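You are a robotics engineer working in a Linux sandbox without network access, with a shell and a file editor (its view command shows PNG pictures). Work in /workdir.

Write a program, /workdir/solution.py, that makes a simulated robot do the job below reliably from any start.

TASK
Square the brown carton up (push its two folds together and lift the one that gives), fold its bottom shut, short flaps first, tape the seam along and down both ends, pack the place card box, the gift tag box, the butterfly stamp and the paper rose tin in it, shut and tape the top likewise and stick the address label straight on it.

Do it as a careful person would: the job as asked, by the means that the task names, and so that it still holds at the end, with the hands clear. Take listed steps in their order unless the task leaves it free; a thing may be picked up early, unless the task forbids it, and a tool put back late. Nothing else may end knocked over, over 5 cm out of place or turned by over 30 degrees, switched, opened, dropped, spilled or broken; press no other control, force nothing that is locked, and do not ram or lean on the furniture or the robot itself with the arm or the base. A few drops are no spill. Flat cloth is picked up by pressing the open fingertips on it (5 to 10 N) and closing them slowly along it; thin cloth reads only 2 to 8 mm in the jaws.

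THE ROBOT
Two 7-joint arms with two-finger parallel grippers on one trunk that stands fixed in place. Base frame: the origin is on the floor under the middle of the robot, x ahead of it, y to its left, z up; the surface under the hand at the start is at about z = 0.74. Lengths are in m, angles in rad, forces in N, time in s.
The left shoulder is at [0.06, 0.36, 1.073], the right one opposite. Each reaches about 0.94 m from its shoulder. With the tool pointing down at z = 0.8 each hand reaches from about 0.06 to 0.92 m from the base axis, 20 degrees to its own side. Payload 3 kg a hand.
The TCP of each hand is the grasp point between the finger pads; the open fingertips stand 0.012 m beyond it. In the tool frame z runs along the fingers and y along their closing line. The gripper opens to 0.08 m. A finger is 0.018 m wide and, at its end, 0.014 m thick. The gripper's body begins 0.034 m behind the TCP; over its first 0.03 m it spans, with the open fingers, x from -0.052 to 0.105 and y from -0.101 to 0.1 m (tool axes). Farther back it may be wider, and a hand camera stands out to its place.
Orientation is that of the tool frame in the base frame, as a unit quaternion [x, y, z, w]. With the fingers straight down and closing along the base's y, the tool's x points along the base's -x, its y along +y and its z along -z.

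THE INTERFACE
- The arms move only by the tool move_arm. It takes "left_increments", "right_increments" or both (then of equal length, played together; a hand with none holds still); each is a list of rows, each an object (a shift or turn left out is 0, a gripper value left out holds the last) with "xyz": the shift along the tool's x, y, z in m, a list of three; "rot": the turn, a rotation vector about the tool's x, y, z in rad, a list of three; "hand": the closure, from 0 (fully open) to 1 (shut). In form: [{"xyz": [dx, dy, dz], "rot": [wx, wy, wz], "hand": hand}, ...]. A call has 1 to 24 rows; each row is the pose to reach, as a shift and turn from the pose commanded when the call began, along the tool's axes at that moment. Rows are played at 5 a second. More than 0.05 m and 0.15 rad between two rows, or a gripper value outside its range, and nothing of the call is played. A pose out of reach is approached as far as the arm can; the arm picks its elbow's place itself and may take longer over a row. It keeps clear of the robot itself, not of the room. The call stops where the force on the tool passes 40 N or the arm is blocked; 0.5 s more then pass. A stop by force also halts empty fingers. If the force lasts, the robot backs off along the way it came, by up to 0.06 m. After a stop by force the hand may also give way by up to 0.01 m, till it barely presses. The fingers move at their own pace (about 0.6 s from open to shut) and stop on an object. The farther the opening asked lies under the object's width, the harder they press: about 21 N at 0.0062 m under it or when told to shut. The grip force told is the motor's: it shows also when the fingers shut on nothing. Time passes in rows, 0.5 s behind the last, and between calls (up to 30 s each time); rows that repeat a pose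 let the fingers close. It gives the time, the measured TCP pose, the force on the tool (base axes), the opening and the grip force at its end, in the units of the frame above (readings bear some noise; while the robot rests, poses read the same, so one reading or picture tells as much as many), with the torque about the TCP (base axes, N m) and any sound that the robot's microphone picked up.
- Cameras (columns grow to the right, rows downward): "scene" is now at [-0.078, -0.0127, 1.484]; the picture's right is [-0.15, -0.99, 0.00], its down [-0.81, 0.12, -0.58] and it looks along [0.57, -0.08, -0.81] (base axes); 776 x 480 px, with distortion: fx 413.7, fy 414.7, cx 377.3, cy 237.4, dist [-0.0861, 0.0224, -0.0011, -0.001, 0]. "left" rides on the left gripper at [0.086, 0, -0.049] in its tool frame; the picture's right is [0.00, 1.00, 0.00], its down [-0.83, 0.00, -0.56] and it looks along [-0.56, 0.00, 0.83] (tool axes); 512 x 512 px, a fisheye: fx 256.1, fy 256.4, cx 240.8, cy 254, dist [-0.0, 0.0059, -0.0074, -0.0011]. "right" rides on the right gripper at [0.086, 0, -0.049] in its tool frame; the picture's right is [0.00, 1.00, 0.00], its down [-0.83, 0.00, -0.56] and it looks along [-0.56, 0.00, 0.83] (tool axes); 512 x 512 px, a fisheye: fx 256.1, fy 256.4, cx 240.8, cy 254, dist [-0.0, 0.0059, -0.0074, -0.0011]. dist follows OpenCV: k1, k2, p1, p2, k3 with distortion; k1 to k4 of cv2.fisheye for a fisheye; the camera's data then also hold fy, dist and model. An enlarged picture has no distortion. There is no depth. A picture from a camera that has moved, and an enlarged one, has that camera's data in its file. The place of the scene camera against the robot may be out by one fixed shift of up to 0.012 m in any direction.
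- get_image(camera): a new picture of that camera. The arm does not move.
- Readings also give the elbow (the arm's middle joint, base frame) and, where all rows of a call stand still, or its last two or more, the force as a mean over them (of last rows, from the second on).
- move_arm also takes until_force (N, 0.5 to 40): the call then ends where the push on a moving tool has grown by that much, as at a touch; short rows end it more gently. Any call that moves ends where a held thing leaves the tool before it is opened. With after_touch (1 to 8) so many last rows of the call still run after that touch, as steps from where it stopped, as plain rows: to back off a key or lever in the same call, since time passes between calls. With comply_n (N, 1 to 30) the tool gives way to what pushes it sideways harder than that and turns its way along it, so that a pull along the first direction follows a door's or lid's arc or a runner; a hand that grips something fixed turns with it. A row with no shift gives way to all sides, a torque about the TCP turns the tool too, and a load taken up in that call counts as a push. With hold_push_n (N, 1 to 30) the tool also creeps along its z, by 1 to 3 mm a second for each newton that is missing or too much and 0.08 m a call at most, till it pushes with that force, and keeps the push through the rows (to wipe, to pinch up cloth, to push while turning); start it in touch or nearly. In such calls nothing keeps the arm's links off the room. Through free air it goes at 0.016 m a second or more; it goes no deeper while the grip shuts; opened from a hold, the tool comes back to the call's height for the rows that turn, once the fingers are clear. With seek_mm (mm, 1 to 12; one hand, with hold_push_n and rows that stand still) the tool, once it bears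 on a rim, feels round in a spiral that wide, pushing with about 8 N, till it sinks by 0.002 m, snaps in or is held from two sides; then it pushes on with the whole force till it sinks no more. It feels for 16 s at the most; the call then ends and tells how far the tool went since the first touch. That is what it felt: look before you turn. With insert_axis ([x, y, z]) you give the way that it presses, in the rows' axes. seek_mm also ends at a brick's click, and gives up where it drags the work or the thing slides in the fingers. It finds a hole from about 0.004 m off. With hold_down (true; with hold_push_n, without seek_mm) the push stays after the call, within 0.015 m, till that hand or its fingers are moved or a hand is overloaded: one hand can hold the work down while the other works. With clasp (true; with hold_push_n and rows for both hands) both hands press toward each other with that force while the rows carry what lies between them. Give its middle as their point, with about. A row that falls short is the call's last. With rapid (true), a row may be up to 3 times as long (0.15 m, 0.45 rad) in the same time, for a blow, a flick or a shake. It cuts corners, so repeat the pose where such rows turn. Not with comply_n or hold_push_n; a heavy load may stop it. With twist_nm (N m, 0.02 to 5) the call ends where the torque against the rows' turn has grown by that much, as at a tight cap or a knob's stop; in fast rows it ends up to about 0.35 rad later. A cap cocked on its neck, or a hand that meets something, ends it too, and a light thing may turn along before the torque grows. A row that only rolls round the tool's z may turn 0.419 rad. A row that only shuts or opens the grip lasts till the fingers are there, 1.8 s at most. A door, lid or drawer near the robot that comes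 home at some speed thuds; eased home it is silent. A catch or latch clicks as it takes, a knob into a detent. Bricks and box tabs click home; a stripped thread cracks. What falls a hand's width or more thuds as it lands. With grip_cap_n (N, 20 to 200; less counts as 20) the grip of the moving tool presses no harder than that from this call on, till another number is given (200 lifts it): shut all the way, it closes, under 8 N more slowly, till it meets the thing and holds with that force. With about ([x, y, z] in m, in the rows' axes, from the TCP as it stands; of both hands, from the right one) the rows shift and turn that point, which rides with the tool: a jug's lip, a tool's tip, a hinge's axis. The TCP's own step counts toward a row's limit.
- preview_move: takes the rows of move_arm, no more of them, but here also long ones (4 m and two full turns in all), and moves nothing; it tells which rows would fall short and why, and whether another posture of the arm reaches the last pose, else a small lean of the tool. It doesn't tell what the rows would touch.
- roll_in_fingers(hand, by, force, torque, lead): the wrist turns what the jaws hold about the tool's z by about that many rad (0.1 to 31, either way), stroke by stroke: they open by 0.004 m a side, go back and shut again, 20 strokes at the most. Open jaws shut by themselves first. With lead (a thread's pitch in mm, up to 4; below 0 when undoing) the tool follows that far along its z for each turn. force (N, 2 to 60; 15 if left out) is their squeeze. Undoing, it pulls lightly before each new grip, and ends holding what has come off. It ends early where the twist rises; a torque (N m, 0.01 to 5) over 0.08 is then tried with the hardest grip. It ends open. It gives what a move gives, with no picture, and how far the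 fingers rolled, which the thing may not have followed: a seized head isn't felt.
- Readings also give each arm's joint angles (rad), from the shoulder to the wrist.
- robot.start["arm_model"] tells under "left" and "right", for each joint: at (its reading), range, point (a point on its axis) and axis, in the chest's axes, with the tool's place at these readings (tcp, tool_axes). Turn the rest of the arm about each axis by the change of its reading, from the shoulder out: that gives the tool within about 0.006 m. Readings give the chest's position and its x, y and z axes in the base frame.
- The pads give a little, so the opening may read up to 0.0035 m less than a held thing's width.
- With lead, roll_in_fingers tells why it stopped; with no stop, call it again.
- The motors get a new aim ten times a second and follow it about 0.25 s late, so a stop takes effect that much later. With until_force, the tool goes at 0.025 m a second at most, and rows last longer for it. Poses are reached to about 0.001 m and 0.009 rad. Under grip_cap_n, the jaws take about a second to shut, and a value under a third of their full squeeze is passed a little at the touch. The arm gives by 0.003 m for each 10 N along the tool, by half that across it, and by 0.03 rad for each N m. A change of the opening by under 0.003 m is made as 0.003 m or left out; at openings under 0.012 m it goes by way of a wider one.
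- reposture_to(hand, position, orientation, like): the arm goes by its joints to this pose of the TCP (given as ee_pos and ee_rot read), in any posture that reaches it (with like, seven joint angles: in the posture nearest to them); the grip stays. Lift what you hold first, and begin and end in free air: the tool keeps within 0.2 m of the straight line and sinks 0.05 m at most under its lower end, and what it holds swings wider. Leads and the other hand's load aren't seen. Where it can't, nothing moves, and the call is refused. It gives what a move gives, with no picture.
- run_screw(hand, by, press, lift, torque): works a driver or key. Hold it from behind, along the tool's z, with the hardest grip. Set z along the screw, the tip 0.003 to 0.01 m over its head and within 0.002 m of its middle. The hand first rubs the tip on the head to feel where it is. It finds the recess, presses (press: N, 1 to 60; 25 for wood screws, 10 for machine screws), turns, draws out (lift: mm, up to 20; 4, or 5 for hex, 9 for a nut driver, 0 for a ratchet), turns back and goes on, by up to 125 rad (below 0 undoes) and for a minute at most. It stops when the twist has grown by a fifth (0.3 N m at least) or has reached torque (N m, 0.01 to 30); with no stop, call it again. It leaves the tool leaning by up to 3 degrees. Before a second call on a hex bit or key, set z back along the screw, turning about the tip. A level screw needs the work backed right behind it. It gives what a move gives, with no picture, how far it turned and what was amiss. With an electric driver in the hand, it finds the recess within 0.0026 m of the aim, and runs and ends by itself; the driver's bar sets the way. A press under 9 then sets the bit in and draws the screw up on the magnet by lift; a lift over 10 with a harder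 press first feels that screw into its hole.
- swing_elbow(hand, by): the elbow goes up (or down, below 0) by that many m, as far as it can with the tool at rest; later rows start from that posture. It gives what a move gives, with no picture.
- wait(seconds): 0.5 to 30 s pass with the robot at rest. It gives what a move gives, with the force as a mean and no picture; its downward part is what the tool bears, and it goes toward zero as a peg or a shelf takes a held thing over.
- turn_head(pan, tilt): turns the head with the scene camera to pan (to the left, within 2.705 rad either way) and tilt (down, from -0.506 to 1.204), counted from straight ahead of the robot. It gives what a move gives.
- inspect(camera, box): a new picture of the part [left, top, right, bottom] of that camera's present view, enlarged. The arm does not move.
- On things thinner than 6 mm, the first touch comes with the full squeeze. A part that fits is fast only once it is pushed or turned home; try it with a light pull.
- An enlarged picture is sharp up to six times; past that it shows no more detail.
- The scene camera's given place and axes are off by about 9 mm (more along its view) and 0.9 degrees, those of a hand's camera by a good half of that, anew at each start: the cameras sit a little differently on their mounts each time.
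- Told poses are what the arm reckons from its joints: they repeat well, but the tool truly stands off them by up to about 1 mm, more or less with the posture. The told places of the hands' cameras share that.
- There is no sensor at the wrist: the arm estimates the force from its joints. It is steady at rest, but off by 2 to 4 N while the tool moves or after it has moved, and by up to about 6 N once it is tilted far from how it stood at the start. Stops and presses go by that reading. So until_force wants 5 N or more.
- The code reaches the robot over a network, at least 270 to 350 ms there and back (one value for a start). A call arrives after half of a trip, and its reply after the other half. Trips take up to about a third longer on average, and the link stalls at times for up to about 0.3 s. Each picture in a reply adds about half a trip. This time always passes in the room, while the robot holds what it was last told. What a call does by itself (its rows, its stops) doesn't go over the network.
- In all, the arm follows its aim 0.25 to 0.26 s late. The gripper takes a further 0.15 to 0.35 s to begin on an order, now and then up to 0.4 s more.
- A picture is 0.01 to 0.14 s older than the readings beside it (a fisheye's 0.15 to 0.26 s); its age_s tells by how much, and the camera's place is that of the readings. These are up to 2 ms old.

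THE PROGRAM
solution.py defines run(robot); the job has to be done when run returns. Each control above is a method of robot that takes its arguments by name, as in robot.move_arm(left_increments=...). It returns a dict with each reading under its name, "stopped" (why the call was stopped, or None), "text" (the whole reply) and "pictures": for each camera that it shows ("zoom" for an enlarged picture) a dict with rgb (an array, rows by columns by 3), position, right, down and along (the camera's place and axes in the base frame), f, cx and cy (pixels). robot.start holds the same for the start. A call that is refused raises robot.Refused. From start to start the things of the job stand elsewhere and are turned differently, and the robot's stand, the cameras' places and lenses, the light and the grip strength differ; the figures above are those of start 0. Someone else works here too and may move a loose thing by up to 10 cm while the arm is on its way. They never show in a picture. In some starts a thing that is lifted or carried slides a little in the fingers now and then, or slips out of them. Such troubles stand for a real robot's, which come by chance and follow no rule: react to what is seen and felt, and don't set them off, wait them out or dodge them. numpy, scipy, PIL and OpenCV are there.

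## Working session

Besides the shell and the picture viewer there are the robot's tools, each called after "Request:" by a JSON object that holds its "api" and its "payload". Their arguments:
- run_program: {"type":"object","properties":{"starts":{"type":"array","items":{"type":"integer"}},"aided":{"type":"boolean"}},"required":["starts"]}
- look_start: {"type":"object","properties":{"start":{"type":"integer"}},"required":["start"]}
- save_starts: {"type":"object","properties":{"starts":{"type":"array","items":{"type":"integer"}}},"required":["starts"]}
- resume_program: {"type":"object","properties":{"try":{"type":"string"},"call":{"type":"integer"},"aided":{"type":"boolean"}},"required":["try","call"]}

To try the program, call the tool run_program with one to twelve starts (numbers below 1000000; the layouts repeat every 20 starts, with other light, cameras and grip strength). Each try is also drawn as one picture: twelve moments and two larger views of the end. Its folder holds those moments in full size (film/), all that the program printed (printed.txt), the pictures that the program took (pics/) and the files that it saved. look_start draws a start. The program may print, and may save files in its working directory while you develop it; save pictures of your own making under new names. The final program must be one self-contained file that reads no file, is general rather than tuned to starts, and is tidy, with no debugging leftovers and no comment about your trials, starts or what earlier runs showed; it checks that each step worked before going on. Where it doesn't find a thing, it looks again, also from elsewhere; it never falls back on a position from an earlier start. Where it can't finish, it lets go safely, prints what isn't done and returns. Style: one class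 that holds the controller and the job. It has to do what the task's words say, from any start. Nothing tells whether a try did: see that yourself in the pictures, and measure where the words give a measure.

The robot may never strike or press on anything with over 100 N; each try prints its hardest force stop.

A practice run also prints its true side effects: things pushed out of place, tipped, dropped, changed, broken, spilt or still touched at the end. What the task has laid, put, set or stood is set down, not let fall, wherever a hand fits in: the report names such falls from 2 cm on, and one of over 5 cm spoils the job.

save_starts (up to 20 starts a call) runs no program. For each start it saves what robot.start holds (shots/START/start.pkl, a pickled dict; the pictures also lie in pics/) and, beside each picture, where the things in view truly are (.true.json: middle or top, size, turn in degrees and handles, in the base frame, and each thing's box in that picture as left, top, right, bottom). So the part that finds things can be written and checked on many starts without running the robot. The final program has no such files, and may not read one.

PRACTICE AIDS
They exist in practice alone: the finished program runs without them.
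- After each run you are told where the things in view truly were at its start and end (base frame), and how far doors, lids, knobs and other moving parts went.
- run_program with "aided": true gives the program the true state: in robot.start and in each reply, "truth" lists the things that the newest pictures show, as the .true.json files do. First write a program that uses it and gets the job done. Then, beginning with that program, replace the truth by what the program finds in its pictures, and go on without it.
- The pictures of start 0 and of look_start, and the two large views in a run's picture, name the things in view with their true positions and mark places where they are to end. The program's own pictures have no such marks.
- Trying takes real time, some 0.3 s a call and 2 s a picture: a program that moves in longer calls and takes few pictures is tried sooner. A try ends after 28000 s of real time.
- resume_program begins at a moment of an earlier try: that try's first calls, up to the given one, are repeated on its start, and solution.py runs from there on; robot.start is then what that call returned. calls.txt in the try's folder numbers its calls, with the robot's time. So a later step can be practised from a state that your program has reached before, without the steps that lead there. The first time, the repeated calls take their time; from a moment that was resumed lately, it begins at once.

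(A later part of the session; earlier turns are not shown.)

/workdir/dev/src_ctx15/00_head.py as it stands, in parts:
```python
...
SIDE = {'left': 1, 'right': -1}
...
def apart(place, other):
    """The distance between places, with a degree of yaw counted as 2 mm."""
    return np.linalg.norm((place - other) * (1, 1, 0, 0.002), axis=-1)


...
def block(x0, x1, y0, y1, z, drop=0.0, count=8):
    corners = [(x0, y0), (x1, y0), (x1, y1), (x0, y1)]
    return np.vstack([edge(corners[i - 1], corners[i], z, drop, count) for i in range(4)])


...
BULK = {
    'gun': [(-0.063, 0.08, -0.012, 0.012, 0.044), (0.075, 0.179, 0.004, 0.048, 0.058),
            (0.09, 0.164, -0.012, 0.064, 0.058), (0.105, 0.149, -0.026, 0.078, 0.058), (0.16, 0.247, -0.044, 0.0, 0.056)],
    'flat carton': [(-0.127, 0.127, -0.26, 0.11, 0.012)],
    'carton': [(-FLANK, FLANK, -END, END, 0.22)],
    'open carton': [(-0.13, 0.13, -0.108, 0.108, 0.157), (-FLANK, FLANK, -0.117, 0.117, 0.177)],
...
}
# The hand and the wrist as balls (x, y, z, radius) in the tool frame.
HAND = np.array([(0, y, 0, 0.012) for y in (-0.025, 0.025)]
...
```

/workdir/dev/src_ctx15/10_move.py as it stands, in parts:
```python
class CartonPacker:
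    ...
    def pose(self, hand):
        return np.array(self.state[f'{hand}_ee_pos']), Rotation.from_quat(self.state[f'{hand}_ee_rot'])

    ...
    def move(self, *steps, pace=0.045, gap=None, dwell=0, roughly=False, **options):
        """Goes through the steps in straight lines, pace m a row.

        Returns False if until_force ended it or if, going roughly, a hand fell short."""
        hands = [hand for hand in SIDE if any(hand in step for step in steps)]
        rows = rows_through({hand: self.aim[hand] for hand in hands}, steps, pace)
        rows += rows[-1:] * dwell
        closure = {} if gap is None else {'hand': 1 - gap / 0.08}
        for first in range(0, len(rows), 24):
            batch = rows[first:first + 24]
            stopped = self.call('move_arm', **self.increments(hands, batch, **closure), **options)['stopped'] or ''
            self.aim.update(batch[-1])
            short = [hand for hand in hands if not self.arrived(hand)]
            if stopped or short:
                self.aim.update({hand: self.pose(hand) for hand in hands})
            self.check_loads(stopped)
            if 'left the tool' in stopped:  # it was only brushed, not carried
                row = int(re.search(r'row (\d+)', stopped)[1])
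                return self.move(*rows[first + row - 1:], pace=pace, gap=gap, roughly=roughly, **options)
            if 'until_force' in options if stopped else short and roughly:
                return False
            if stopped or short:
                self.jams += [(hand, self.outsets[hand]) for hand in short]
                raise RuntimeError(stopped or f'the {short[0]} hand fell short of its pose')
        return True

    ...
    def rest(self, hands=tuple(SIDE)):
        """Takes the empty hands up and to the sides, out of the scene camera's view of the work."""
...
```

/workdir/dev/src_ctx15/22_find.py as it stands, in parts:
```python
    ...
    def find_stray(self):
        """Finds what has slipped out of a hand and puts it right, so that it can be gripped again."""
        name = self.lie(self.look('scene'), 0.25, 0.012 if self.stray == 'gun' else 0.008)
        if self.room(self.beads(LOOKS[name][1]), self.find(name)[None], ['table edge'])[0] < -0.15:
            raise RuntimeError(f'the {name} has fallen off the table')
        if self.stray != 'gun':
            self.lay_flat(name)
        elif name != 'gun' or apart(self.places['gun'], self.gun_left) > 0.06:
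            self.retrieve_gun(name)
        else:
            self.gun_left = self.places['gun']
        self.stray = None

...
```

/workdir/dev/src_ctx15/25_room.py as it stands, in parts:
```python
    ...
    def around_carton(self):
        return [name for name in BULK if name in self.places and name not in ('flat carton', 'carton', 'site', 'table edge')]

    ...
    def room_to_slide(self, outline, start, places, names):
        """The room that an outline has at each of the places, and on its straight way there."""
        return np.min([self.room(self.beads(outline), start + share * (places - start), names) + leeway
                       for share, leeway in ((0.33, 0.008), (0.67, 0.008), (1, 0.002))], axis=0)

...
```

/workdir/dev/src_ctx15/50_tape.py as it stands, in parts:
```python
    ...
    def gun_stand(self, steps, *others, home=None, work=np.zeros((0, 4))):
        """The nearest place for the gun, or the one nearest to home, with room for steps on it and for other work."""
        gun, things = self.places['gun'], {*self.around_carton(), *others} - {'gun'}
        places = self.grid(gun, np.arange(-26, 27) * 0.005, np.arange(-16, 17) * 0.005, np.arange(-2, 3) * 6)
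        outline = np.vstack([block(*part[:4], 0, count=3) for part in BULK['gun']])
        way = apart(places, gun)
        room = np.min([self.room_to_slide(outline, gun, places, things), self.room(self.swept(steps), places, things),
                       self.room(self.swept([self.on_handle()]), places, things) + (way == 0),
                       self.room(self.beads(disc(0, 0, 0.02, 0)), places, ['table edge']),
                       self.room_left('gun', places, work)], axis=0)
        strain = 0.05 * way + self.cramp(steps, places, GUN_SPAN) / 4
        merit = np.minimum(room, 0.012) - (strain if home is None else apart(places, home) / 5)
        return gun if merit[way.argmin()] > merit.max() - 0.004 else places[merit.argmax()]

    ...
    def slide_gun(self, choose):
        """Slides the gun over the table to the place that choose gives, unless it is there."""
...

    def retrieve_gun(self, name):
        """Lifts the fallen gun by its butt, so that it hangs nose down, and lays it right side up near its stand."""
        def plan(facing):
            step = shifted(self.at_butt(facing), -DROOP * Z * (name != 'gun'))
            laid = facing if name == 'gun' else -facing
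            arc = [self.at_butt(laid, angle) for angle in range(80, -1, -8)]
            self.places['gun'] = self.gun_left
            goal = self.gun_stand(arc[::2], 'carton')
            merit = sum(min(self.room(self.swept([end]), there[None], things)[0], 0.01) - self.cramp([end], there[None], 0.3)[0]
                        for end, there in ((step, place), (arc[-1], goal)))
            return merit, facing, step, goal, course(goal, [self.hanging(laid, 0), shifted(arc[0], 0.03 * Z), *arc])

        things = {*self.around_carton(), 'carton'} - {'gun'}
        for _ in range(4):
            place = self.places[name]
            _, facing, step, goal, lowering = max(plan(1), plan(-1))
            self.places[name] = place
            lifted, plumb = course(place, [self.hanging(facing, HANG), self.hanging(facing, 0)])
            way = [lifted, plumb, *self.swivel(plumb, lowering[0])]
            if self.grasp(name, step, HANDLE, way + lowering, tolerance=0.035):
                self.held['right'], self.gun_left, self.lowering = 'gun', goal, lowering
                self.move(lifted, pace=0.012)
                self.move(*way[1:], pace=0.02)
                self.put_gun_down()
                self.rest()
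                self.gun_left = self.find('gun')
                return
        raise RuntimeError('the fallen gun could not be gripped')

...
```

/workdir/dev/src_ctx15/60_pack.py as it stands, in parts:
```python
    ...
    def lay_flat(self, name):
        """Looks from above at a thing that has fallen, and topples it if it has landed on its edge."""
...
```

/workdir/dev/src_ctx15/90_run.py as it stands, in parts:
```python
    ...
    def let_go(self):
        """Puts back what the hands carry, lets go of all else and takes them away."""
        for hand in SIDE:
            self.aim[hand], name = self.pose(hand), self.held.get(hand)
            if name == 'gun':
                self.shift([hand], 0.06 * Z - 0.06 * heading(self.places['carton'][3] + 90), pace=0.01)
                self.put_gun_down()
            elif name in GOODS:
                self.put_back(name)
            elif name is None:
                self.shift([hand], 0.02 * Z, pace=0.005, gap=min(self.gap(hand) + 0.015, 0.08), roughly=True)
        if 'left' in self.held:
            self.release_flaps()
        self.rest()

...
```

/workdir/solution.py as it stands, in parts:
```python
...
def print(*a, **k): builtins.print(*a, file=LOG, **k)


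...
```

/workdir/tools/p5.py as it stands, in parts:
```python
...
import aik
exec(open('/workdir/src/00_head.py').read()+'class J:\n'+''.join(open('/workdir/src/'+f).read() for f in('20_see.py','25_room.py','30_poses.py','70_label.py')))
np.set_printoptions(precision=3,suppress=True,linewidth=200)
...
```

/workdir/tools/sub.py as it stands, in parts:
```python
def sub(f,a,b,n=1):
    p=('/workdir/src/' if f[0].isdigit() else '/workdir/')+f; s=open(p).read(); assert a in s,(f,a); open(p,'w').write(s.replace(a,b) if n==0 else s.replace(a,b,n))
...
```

```bash
cd /workdir && python3 - <<'EOF'
exec(open('/workdir/tools/sub.py').read())
sub('00_head.py', "# The hand and the wrist as balls", "GUN_FOOT = np.vstack([block(*part[:4], 0, count=3) for part in BULK['gun']])\n# The hand and the wrist as balls")
sub('50_tape.py', "        outline = np.vstack([block(*part[:4], 0, count=3) for part in BULK['gun']])\n", "")
sub('50_tape.py', "self.room_to_slide(outline, gun, places, things)", "self.room_to_slide(GUN_FOOT, gun, places, things)")
sub('22_find.py', """        if self.stray != 'gun':
            self.lay_flat(name)
        elif name != 'gun' or apart(self.places['gun'], self.gun_left) > 0.06:
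            self.retrieve_gun(name)
        else:
            self.gun_left = self.places['gun']
""", """        if self.stray == 'gun':
            self.right_gun(name)
        else:
            self.lay_flat(name)
""")
sub('50_tape.py', "    def retrieve_gun(self, name):", '''    def right_gun(self, name):
        """Leaves the fallen gun if it lies well near its stand, else slides it there if the way is free, or lifts it."""
        place, stand, things = self.places[name], self.gun_left, {*self.around_carton(), 'carton'} - {'gun'}
        free = abs(place[3] - stand[3]) < 70 and self.room_to_slide(GUN_FOOT, place, stand[None], things)[0] > 0
        if name == 'gun' and apart(place, stand) < 0.06:
            self.gun_left = place
        elif name == 'gun' and free:
            self.gun_left = place
            self.slide_gun(lambda: stand)
            self.rest()
        else:
            self.retrieve_gun(name)

    def retrieve_gun(self, name):''')
sub('90_run.py', "            self.aim[hand], name = self.pose(hand), self.held.get(hand)\n", "            name = self.held.get(hand)\n")
sub('10_move.py', """            if stopped or short:
                self.aim.update({hand: self.pose(hand) for hand in hands})
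""", """            if stopped or short:
                self.aim.update({hand: self.pose(hand) for hand in SIDE if hand in hands or f'{hand} hand' in stopped})
""")
EOF
cat tools/sub.py; grep -h "STOP" runs/09[2-6]*/log.txt | cut -c1-150 | sed 's/#[0-9]* //; s/row [0-9]*/row N/' | sort | uniq -c | sort -rn | head; cat src/30_poses.py | sed -n 1,86p
```

```text
def sub(f,a,b,n=1):
    p=('/workdir/src/' if f[0].isdigit() else '/workdir/')+f; s=open(p).read(); assert a in s,(f,a); open(p,'w').write(s.replace(a,b) if n==0 else s.replace(a,b,n))
def between(f,a,b,new):
    p=('/workdir/src/' if f[0].isdigit() else '/workdir/')+f; s=open(p).read(); i=s.index(a); j=s.index(b,i+1) if b else len(s); open(p,'w').write(s[:i]+new+s[j:])
     12   STOP stopped in row N (right hand): the force on the tool changed by as much as was asked; the commanded pose now lies on the ['retrieve_gun', 
      5   STOP stopped in row N (left hand): the held thing left the tool; the commanded pose is now the measured one ['attempt', '<lambda>', 'turn_on', 
      3   STOP stopped in row N (right hand): the force on the tool changed by as much as was asked; the commanded pose now lies on the ['tape_half', 'pu
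      2   STOP stopped in row N (right hand): the held thing left the tool; the commanded pose is now the measured one ['lay_label', 'peel_label', 'play'
      2   STOP stopped in row N (left hand): the held thing left the tool; the commanded pose is now the measured one ['approach', 'hover', 'rise', 'move
      2   STOP stopped in row N (left hand): the force on the tool changed by as much as was asked; the commanded pose now lies on the  ['<genexpr>', 'gr
      1   STOP stopped in row N (right hand): the held thing left the tool; the commanded pose is now the measured one ['tape_half', 'stroke', 'take_gun'
      1   STOP stopped in row N (right hand): the held thing left the tool; the commanded pose is now the measured one ['stroke', 'take_gun', 'shift', 'm
      1   STOP stopped in row N (right hand): the held thing left the tool; the commanded pose is now the measured one ['attempt', '<lambda>', 'turn_on',
      1   STOP stopped in row N (right hand): the held thing left the tool; the commanded pose is now the measured one ['<lambda>', 'turn_on', 'play', 'm
    # ------------------------------------------------------------------ steps, in the frame of the thing worked on

    @staticmethod
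    def inward(hand, point, tilt, roll=0):
        """The fingertips' edge at a point, the fingers tilted from straight down toward the other hand."""
        side = SIDE[hand]
        return bring(TIP_EDGE, point, turn(Y, roll) * turn(X, -side * tilt) * frame(-Z, -side * Y))

    def on_flat(self, height):
        """Both hands on top of the flat carton."""
        return {'left': self.inward('left', (0.035, 0.09, height - 0.0045), 0),
                'right': self.inward('right', (0.035, -0.225, height), 0)}

    def at_folds(self, angle, squeeze, right_tilt=8, left_angle=0, left_tilt=8, shift=0):
        """The fingertips in the two folds, the right one raised by an angle round the crease between them."""
        crease = np.array([0, shift - 0.11, 0.0037])
        return {'left': self.inward('left', crease + turn(X, left_angle).apply(Y) * (0.22 - squeeze), left_tilt),
                'right': self.inward('right', crease - turn(X, -angle).apply(Y) * (0.15 - squeeze), right_tilt)}

    def raising(self):
        return [self.at_folds(*row) for row in (
            (1.8, -0.009), (1.8, 0.009), (6, 0.009), (12, 0.007), (20, 0.004), (30, 0.002),
            (40, 0.0015, 20, 3, 30, -0.01), (52, 0.0015, 19, 6, 48, -0.025), (65, 0.0015, 12, 8, 58, -0.04),
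            (78, 0.002, 6, 9, 63, -0.05), (92, 0.0035, 0, 9, 65, -0.05))]

    def overbending(self):
        bending = [(angle, np.interp(angle, (106, 127), (0.0035, 0.002)), -3) for angle in (99, 106, 113, 120, 127, 133)]
        easing = [(angle, (angle - 100) * 4e-5, 0) for angle in (125, 115, 105, 95, 84)]
        return [{'right': self.at_folds(*row, shift=-0.05)['right']} for row in bending + easing]

    def squaring(self):
        """The steps that need room beside the flat carton."""
        return self.raising() + [shifted(self.clasp(STAND_UP, 0, 0.02), y * Y) for y in (-0.055, -0.085)]

    def clasp(self, hold, angle, gap, lift=0.0):
        """Both hands at the end walls of a carton that has rolled by an angle and is lifted off the table."""
        (x0, x1, z0, z1), (x, z), roll = hold
        spin = turn(Y, angle)
        height = lift - spin.apply([(a, 0, b) for a in (x0, x1) for b in (z0, z1)])[:, 2].min()
        point = spin.apply((x, 0, z)) + height * Z
        return {hand: self.inward(hand, point + side * (END + gap) * Y, 83, roll + angle) for hand, side in SIDE.items()}

    @staticmethod
    def at_short_flaps(hinge, angle, radius, tilt, face=1):
        """The inner finger of each open hand on the outer (1) or inner (-1) face of a short flap."""
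        step = {}
        for hand, side in SIDE.items():
            attitude = turn(X, -side * tilt) * DOWN
            along, normal = turn(X, side * angle).apply([Z, side * face * Y])
            rim = min((TIP - side * y * Y for y in (0.04, 0.054)), key=lambda part: attitude.apply(part) @ normal)
            middle = TIP - side * 0.047 * Y
            lead = 0.003 + attitude.apply(middle - rim) @ normal
            step[hand] = bring(middle, (0, side * 0.11, hinge) + radius * along + lead * normal, attitude)
        return step

    @staticmethod
    def at_long_flaps(hinge, angle, radius, tilt, face=1):
        """The left hand on the far long flap and the right hand on the near one."""
        step = {}
        for hand, side in SIDE.items():
            along, normal = turn(Y, -side * angle).apply([Z, side * face * X])
            lead = 0.003 + 0.0088 * abs(np.cos(np.radians(angle + tilt)))
            step[hand] = bring(TIP, (side * 0.076, 0, hinge + 0.004) + radius * along + lead * normal,
                               turn(Y, side * tilt) * DOWN)
        return step

    @staticmethod
    def beside_long_flaps(hinge, spread):
        """The fingers just outside the edges of the long flaps, which lean out by an angle."""
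        reach = 0.101 + 0.076 * np.sin(np.radians(spread))
        return {hand: bring(TIP, (side * reach, 0, hinge + 0.043), turn(Y, side * (15 - spread / 3)) * DOWN)
                for hand, side in SIDE.items()}

    @staticmethod
    def at_corners(diagonal, height, gap):
        """Two opposite corners of the carton, each between the half-open fingers of a hand."""
        step = {}
        for hand, side in SIDE.items():
            corner, out = side * np.array([diagonal * FLANK, END, 0]), side * unit((diagonal, 1, 0))
            step[hand] = bring(TIP, corner + (gap - 0.0162) * out + height * Z, frame(-Z, out))
        return step

    @staticmethod
    def on_seam(top):
        return {'left': bring(0 * TIP, (0, 0.07, top), turn(X, -25) * frame(-Z, Y))}
```

```bash
cd /workdir && sed -n '112,140p' src/30_poses.py; sed -n '1,5p;31,300p' src/40_carton.py; cat src/70_label.py
```

```text
        return {'left': (np.array([along, 0, GOODS[name][2] - 0.003]), turn(Y, -pitch) * frame(-Z, X))}

    @staticmethod
    def at_label(hand, along, height):
        """The fingertips over the label's middle line, slanting so that they close across its faces.

        The left hand comes in askew, which keeps its wrist off the right shoulder."""
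        part, skew = (TIP - 0.007 * X, -30) if hand == 'left' else (TIP, 0)
        return {hand: bring(part, (along, 0, FEEDER + height), turn(Y, 55) * turn(Z, skew) * frame(X, -Y))}

    @staticmethod
    def on_label(hand, along, height, tilt=0):
        """The fingertips on the label's middle line, the hand leaning out over its free end."""
        return {hand: bring(TIP, (along, 0, FEEDER + height), turn(Y, tilt) * frame(-Z, X))}

    def with_roller(self, along, height, lean):
        """The right hand with the gun's roller over the seam, at a distance right of the middle."""
        gun = turn(X, lean) * Rotation.from_matrix(np.c_[-Z, Y, X])
        point, attitude = self.at_gun(*GUN_HELD)['right']
        return {'right': ((0, -along, height) + gun.apply(point - ROLLER), gun * attitude)}

    # ------------------------------------------------------------------ squaring up and turning over

    def play(self, place, *steps, **options):
        return self.move(*course(place, steps), **options)


    def squaring_place(self, things, tolerance=0.0):
        """Where the hands have most room and reach to square the carton up, and that room.

        It is the carton's own place if that nearly does."""
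        place = self.places['flat carton']
        places = self.grid(place, np.arange(-10, 11) * 0.01, np.arange(-16, 17) * 0.005, np.arange(-9, 10) * 5)
        hands = self.swept(self.squaring())
        room = np.min([self.room(hands, places, things),
                       self.room_to_slide(block(*BULK['flat carton'][0][:4], 0, count=10), place, places, things),
                       self.room(self.beads(block(-0.07, 0.07, -0.26, 0.11, 0, count=3)), places, ['table edge'])], axis=0)
        strain = (np.maximum(np.abs(places[:, 3] - 4) - 14, 0) / 500 + np.maximum(np.abs(places[:, 0] - 0.51) - 0.09, 0) / 4
                  + self.cramp([shifted(self.clasp(STAND_UP, 0, 0.03), -0.08 * Y)], places, 0.36) / 4)
        way = apart(places, place)
        merit = np.minimum(room, 0.013) - strain - 0.03 * way
        best = way.argmin() if merit[way.argmin()] > merit.max() - tolerance else merit.argmax()
        return places[best], room[best]

    def make_room(self):
        """Slides the gun aside if it is too near the carton for the one hand or too near the shoulder for the other."""
        things = set(self.around_carton())
        cramp = self.cramp([self.at_gun(*GUN_HELD)], self.places['gun'][None], GUN_SPAN)
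        if self.squaring_place(things)[1] < 0.003 or cramp > 0.03:
            work = self.swept(course(self.squaring_place(things - {'gun'})[0], self.squaring()))
            self.slide_gun(lambda: self.gun_stand([self.at_gun(*GUN_HELD)], 'flat carton', work=work))

    def slide_flat(self, tolerance):
        """Slides the flat carton to where it is best squared up."""
        for _ in range(3):
            place, goal = self.places['flat carton'], self.squaring_place(self.around_carton(), tolerance)[0]
            if apart(goal, place) == 0:
                return
            there = self.approach('flat carton', self.on_flat(0.0125), 0.07, 0, [placed(goal, self.on_flat(0.0085))])
            if apart(there, place) == 0:
                self.play(place, self.on_flat(0.017), pace=0.02)
                self.play(place, self.on_flat(0.0085), pace=0.003)
                self.play(goal, self.on_flat(0.0085), pace=0.005)
                self.shift(SIDE, 0.02 * Z, pace=0.01)
                self.rest()
                self.places['flat carton'], tolerance = goal, 0.008
                self.find('flat carton')

    def squeeze(self, place):
        """How hard the two hands press toward each other."""
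        return (self.force('left') - self.force('right')) @ heading(place[3] + 90) / 2

    def open_folds(self):
        """Pushes the folds together and lifts the right one. It gives only if the push is level with its crease."""
        for attempt, offset in enumerate((0, 0.001, 0, -0.001, 0.002, 0)):
            self.slide_flat(0.008 if attempt else 0.003)
            steps = [{**step, **shifted({'right': step['right']}, offset * Z)} for step in self.raising()[:6]]
            place = self.places['flat carton']
            onward = course(place, self.raising() + self.overbending())
            if apart(self.approach('flat carton', steps[0], 0.07, 0.048, onward), place) > 0:
                continue
            self.play(place, shifted(steps[0], 0.015 * Z), pace=0.03)
            self.play(place, steps[0], pace=0.004)
            free = self.squeeze(place)
            self.play(place, steps[1], pace=0.005)
            self.play(place, *steps[2:], pace=0.005)
            if 2.5 < self.squeeze(place) - free < 13:
                return place
            if self.squeeze(place) - free > 13:
                self.play(place, *steps[4::-1], pace=0.005)
            self.rest()
            self.find('flat carton')
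        raise RuntimeError('neither fold gives')

    def square_up(self):
        """Opens the flat carton and bends its walls on past upright, as the card springs back."""
        place, steps = self.open_folds(), self.raising()
        self.play(place, *steps[6:], pace=0.01)
        left = {'left': steps[-1]['left']}
        self.play(place, shifted(left, (0, 0.02, 0.002)), pace=0.004)
        self.play(place, shifted(left, (0, 0.04, 0.04)), shifted(left, (0, 0.1, 0.2)))
        self.play(place, *self.overbending()[:6], pace=0.01)
        self.play(place, *self.overbending()[6:], pace=0.01)
        self.shift(['right'], 0.02 * Z, pace=0.006)
        self.shift(['right'], 0.1 * Z - 0.05 * Y, roughly=True)
        del self.places['flat carton']
        self.leave(np.append(spot(place, (0, -0.08, 0)), place[3]), lying(BOTTOM_UP, 87, 83, 79, 75), 0)

    def leave(self, place, shapes, doubt=0.014):
        """Takes the hands away and looks whether the carton has the place and one of the shapes that it should."""
        self.rest()
        self.places['carton'], self.shapes = place, shapes
        if apart(self.find('carton'), place) < doubt:
            self.places['carton'] = place

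    def station(self, mid, *steps):
        """The place with the most room to fold and tape the carton at, and to take these steps too."""
        top = mid + LID
        turning = [placed(np.array([0, 0, 0, yaw]), self.at_corners(diagonal, top - 0.025, 0.02))
                   for diagonal, yaws in ((1, (0, 50, 100)), (-1, (-80, -40, 0))) for yaw in yaws]
        folding = [self.beside_long_flaps(mid + HINGE, SPREAD if mid == UPRIGHT else 0)]
        taping = [self.with_roller(0.113, top, 50), self.with_roller(0.13, top - 0.055, 80)]
        places = self.grid(np.array([0, 0, TABLE, -15]), np.arange(0.4, 0.585, 0.005), np.arange(-0.07, 0.24, 0.005), 0)
        things = self.around_carton()
        room = np.min([self.room(self.swept(turning + folding + list(steps)), places, things),
                       self.room(self.swept(taping), places, set(things) - {'gun'}),
                       self.room(self.beads(disc(0, 0, 0.137, 0, count=48)), places, things),
                       self.room(self.beads(disc(0, 0, 0.118, 0)), places, ['table edge'])], axis=0)
        if mid == UPRIGHT:
            room = np.min([room] + [self.grasps(name, places)[1].max(0) + 0.004 for name in GOODS], axis=0)
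        strain = (0.05 * np.linalg.norm(places[:, :2] - (0.51, 0.05), axis=1)
                  + (self.cramp(turning, places, 0.35) + self.cramp(steps, places, 0.25)) / 4)
        return self.roomiest(places, room, strain)

    def roll_over(self, hold, goal, shapes):
        """Clasps the carton by its end walls, rolls it by a quarter turn away from the robot and sets it down."""
        def rolling(start):
            return [placed(start + (goal - start) * angle / 90, self.clasp(hold, angle, -0.0035, 0.025))
                    for angle in range(0, 91, 6)]

        leaving = [placed(goal, self.clasp(hold, 90, gap, lift)) for gap, lift in ((0.015, 0), (0.02, 0.06), (0.04, 0.12))]
        place = self.approach('carton', self.clasp(hold, 0, 0.03), 0.06, 0.04, rolling(self.places['carton']) + leaving)
        self.play(place, self.clasp(hold, 0, 0.02), pace=0.012)
        free = self.squeeze(place)
        self.play(place, self.clasp(hold, 0, -0.0035), pace=0.004)
        if self.squeeze(place) - free < 2.5:
            raise RuntimeError('the carton is not between the hands')
        self.move(rolling(place)[0], pace=0.008)
        self.move(*rolling(place)[1:])
        self.play(goal, self.clasp(hold, 90, -0.0035), pace=0.004)
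        for step, pace in zip(leaving, (0.005, 0.03, 0.045)):
            self.move(step, pace=pace)
        self.leave(goal, shapes)

    def stand_up(self):
        gun = self.places['gun']
        self.places['gun'] = self.gun_stand([self.at_gun(*GUN_HELD)])
        self.places['site'] = self.station(BOTTOM_UP, self.clasp(STAND_UP, 90, 0.015), self.clasp(LAY_DOWN, 0, 0.015))
        self.places['gun'] = gun
        self.roll_over(STAND_UP, self.places['site'], standing(BOTTOM_UP, 0, True))

    def lay_down(self):
        places = self.grid(self.places['carton'], np.arange(-8, 13) * 0.01, np.arange(-8, 9) * 0.01, np.arange(-2, 7) * 5)
        steps = [self.clasp(LAY_DOWN, 90, 0.015), self.clasp(SET_UPRIGHT, 0, 0.015)]
        room = np.min([self.room(self.swept(steps), places, self.around_carton()),
                       self.room(self.beads(block(-0.127, 0.053, -END, END, 0)), places, self.around_carton()),
                       self.room(self.beads(block(-0.06, 0.053, -END, END, 0)), places, ['table edge'])], axis=0)
        strain = (0.06 * np.linalg.norm((places - (0.55, 0.05, TABLE, -5)) * (1, 0.5, 0, 0.003), axis=1)
                  + self.cramp(steps, places, 0.3) / 4)
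        self.roll_over(LAY_DOWN, self.roomiest(places, room, strain), lying(LID, 87.5, 90))

    def set_upright(self):
        self.places['site'] = self.station(UPRIGHT, self.clasp(SET_UPRIGHT, 90, 0.015))
        self.roll_over(SET_UPRIGHT, self.places['site'], standing(UPRIGHT, 0, True))

    def turn_on(self, mid, diagonal, yaw, onward):
        """Turns the shut carton to a yaw at its site, between fingers that stand round two opposite corners.

        Its ends are alike, so from then on it counts as being at the onward yaw."""
        def turning(start):
            return [placed(start + (goal - start) * k / 20, self.at_corners(diagonal, height, 0.0005)) for k in range(21)]

        site, height = self.places['site'], mid + LID - 0.025
        goal = site + (0, 0, 0, yaw)
        place = self.approach('carton', self.at_corners(diagonal, height, 0.014), 0.06, 0.05, turning(self.places['carton']))
        self.play(place, self.at_corners(diagonal, height, 0.014), pace=0.02)
        self.move(turning(place)[0], pace=0.004)
        for first in (0, 5, 10, 15):
            self.places['carton'] = place + (goal - place) * (first + 2.5) / 20
            self.move(*turning(place)[first + 1:first + 6])
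        self.play(goal, self.at_corners(diagonal, height, 0.014), pace=0.004)
        self.play(goal, self.at_corners(diagonal, height + 0.06, 0.014), pace=0.02)
        self.leave(site + (0, 0, 0, onward), self.shapes, 0)

    # ------------------------------------------------------------------ the flaps

    def fold_short_flaps(self, hinge, most):
        """Bends the short flaps right down to the end walls, from where they spring back to about level."""
        steps = [self.at_short_flaps(hinge, angle, np.interp(angle, (0, 90), (0.055, 0.038)), np.clip(165 - angle, -3, 30))
                 for angle in (-14, 0, 30, 60, 90, 110, 125, 140, 150, 160, 168, most, most, 160, 140, 120, 100, 80)]
        steps.append(shifted(steps[1], 0.1 * Z))
        place = self.approach('carton', steps[0], 0.09, 0.08, course(self.places['carton'], steps))
        self.play(place, steps[0], pace=0.03)
        for part in (steps[1:8], steps[8:13], steps[13:-1]):
            self.play(place, *part, pace=0.007)
        self.play(place, steps[-1])

    def fold_long_flaps(self, hinge, spread):
        """Folds the long flaps down from how far they lean out. Returns False if they catch on the short ones."""
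        start = self.beside_long_flaps(hinge, spread)
        steps = [self.at_long_flaps(hinge, angle, np.interp(angle, (0, 90), (0.052, 0.037)), min(15 + 0.3 * angle, 30))
                 for angle in (0, 15, 30, 45, 60, 75, 90, 100)]
        away = shifted(self.at_long_flaps(hinge, -10, 0.06, 15), 0.05 * Z)
        place = self.approach('carton', start, 0.06, 0.032, course(self.places['carton'], [*steps, away]))
        free = self.play(place, start, *steps[:4], pace=0.006, until_force=18)
        if free:
            self.play(place, *steps[4:], pace=0.006)
            self.play(place, self.at_long_flaps(hinge, 30, 0.06, 24), pace=0.01)
        self.play(place, away)
        return free

    def fold_flaps(self, mid, spread):
        for most in (175, 180, 184):
            self.fold_short_flaps(mid + HINGE, most)
            self.shapes = standing(mid, -spread)
            if self.fold_long_flaps(mid + HINGE, spread):
                return self.leave(self.places['carton'], standing(mid, 42))
        raise RuntimeError('the long flaps catch on the short ones')

    def spread_flaps(self):
        """Bends the long top flaps outward, so that a hand fits in between."""
        hinge = UPRIGHT + HINGE
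        start = self.at_long_flaps(hinge, 14, 0.06, 30, -1)
        bending = [self.at_long_flaps(hinge, angle, 0.06, 30 + angle / 4, -1) for angle in range(0, -91, -15)]
        easing = [self.at_long_flaps(hinge, angle, 0.06, 10, -1) for angle in (-65, -40, -15)]
        place = self.approach('carton', start, 0.08, 0.032, course(self.places['carton'], bending + easing))
        self.play(place, start, pace=0.02)
        self.play(place, *bending, pace=0.007)
        self.play(place, *easing, pace=0.01)
        self.leave(place, standing(UPRIGHT, -SPREAD, True))


    # ------------------------------------------------------------------ the label

    def make_way(self, hand):
        """Takes the right hand away from the feeder if the left one is to work there."""
        if hand == 'left':
            self.move({'right': (np.array([0.7, -0.5, 1.17]), DOWN)})

    def peel_label(self):
        """Slips a finger under the label's overhanging end, pinches it and draws it off the feeder."""
        for _ in range(4):
            place = self.places['label']
            near = np.linalg.norm(wrist('left', placed(place, self.at_label('left', -0.054, 0))['left'])) < 0.675
            hand = 'left' if near else 'right'
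            steps = [self.at_label(hand, *row) for row in (
                (-0.054, -0.004), (-0.036, -0.004), (-0.036, 0.014), (-0.048, 0.032), (-0.048, 0.1))]
            self.make_way(hand)
            self.hover(place, steps[0], 0.05, 0.032, course(place, steps))
            if not self.see('label', self.look(hand)):
                self.rest()
                self.find('label')
            elif apart(self.places['label'], place) < 0.012:
                place = self.places['label']
                self.play(place, *steps[:2], pace=0.01)
                self.play(place, steps[2], pace=0.003, gap=0.012)
                self.grip(hand, 0)
                self.play(place, *steps[3:], pace=0.005)
                self.held[hand] = 'label'
                self.rise([hand])
                if not self.see('label', self.look('scene', place), 0.03):
                    return hand
                del self.held[hand]
        raise RuntimeError('the label could not be peeled off')

    def laying(self, hand):
        """The steps that set the label's free end down and then lower the rest."""
        return [self.at_label(hand, 0.059 - 0.0855 * np.cos(angle), 0.013 + 0.0855 * np.sin(angle))
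                for angle in np.radians((55, 40, 25, 12, 4))]

    def release_label(self, hand, place):
        """Opens the upper finger and draws the lower one out from under the label."""
        del self.held[hand]
        self.shift([hand], self.aim[hand][1].apply(-0.005 * Y), gap=0.01, pace=0.002, dwell=2)
        self.shift([hand], -0.03 * heading(place[3]), pace=0.002)
        self.shift([hand], 0.05 * Z - 0.02 * heading(place[3]), pace=0.02)

    def lay_label(self):
        """Lays the label on the carton. It clings to the finger, so the other hand holds it down meanwhile."""
        hand = next(iter(self.held), None) or self.peel_label()
        other, place = OTHER[hand], LABEL_PLACE * (1, 1, 1, -SIDE[hand])
        for _ in range(3):
            steps = course(place, self.laying(hand))
            goal = within(self.approach('carton', steps[0], 0.02, None, course(self.places['carton'], steps)), place)
            self.play(goal, *self.laying(hand), pace=0.005)
            self.hover(goal, self.on_label(other, 0.08, 0, 38), 0.04, 0.02)
            self.play(goal, self.on_label(other, 0.037, 0.018, 38), self.on_label(other, 0.037, 0.009, 38), pace=0.008)
            self.press(other, -Z, 10, 0.015)
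            self.release_label(hand, goal)
            self.play(goal, self.on_label(other, 0.045, 0.03, 38), pace=0.005)
            self.rest()
            self.places['laid label'] = goal
            if self.see('laid label', self.look('scene', goal), 0.03):
                return
            self.grip(hand, 0)
            self.held[hand] = 'label'
        raise RuntimeError('the label does not stay on the carton')

    def smooth_label(self):
        """Presses the label on, spot by spot, and looks whether it is straight."""
        place = self.places['laid label']
        place[3], hand = place[3] % 180, 'left' if place[1] > 0 else 'right'
        self.hover(place, self.on_label(hand, 0, 0), 0.03, 0.02)
        self.play(place, self.on_label(hand, 0.014, 0.003), pace=0.01)
        level = 0.003 - self.press(hand, -Z, 9, 0.015)
        for along in (0.014, 0.043, -0.014, -0.043):
            self.play(place, *(self.on_label(hand, along, height) for height in (0.004, level, level, level, 0.004)),
                      pace=0.003)
        self.rest()
        if apart(self.find('laid label'), within(self.find('carton'), LABEL_PLACE)) > 0.02:
            raise RuntimeError('the label is not straight in its place')
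```

```bash
cd /workdir && python3 tools/build.py final && awk 'length>120 {print FILENAME":"FNR": "length}' src/*.py | tr '\n' ' '; python3 - <<'EOF'
import ast,collections
src=open('/workdir/solution.py').read(); t=ast.parse(src)
uses=collections.Counter()
for n in ast.walk(t):
    if isinstance(n,ast.Name) and isinstance(n.ctx,ast.Load): uses[n.id]+=1
    if isinstance(n,ast.Attribute) and isinstance(n.ctx,ast.Load): uses[n.attr]+=1
for n in ast.walk(t):
    if isinstance(n,ast.FunctionDef):
        if not uses[n.name]: print('\nunused def',n.name)
        loads={m.id for m in ast.walk(n) if isinstance(m,ast.Name) and isinstance(m.ctx,ast.Load)}
        for m in ast.walk(n):
            if isinstance(m,ast.Name) and isinstance(m.ctx,ast.Store) and m.id not in loads and m.id!='_': print('unused local',n.name,m.id)
        for a in n.args.args:
            if a.arg not in loads: print('unused arg',n.name,a.arg)
    if isinstance(n,ast.Attribute) and isinstance(n.ctx,ast.Store) and not uses[n.attr]: print('unused attr',n.attr)
for n in t.body:
    if isinstance(n,ast.Assign):
        for m in ast.walk(n.targets[0]):
            if isinstance(m,ast.Name) and not uses[m.id]: print('unused const',m.id)
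EOF
```

```text
src/00_head.py:174: 123 src/00_head.py:183: 122 src/00_head.py:204: 127 src/00_head.py:207: 145 src/00_head.py:247: 122 src/10_move.py:12: 122 src/10_move.py:89: 122 src/10_move.py:114: 121 src/10_move.py:189: 121 src/10_move.py:209: 123 src/20_see.py:80: 123 src/22_find.py:9: 123 src/22_find.py:24: 125 src/25_room.py:14: 125 src/30_poses.py:27: 121 src/30_poses.py:41: 121 src/30_poses.py:99: 121 src/40_carton.py:41: 123 src/40_carton.py:42: 124 src/40_carton.py:145: 123 src/40_carton.py:167: 122 src/40_carton.py:185: 122 src/40_carton.py:189: 125 src/40_carton.py:203: 123 src/50_tape.py:97: 121 src/50_tape.py:117: 128 src/50_tape.py:144: 121 src/50_tape.py:177: 123 src/50_tape.py:183: 128 src/50_tape.py:194: 124 src/50_tape.py:198: 133 src/60_pack.py:13: 123 src/60_pack.py:52: 127 
unused def __init__
```

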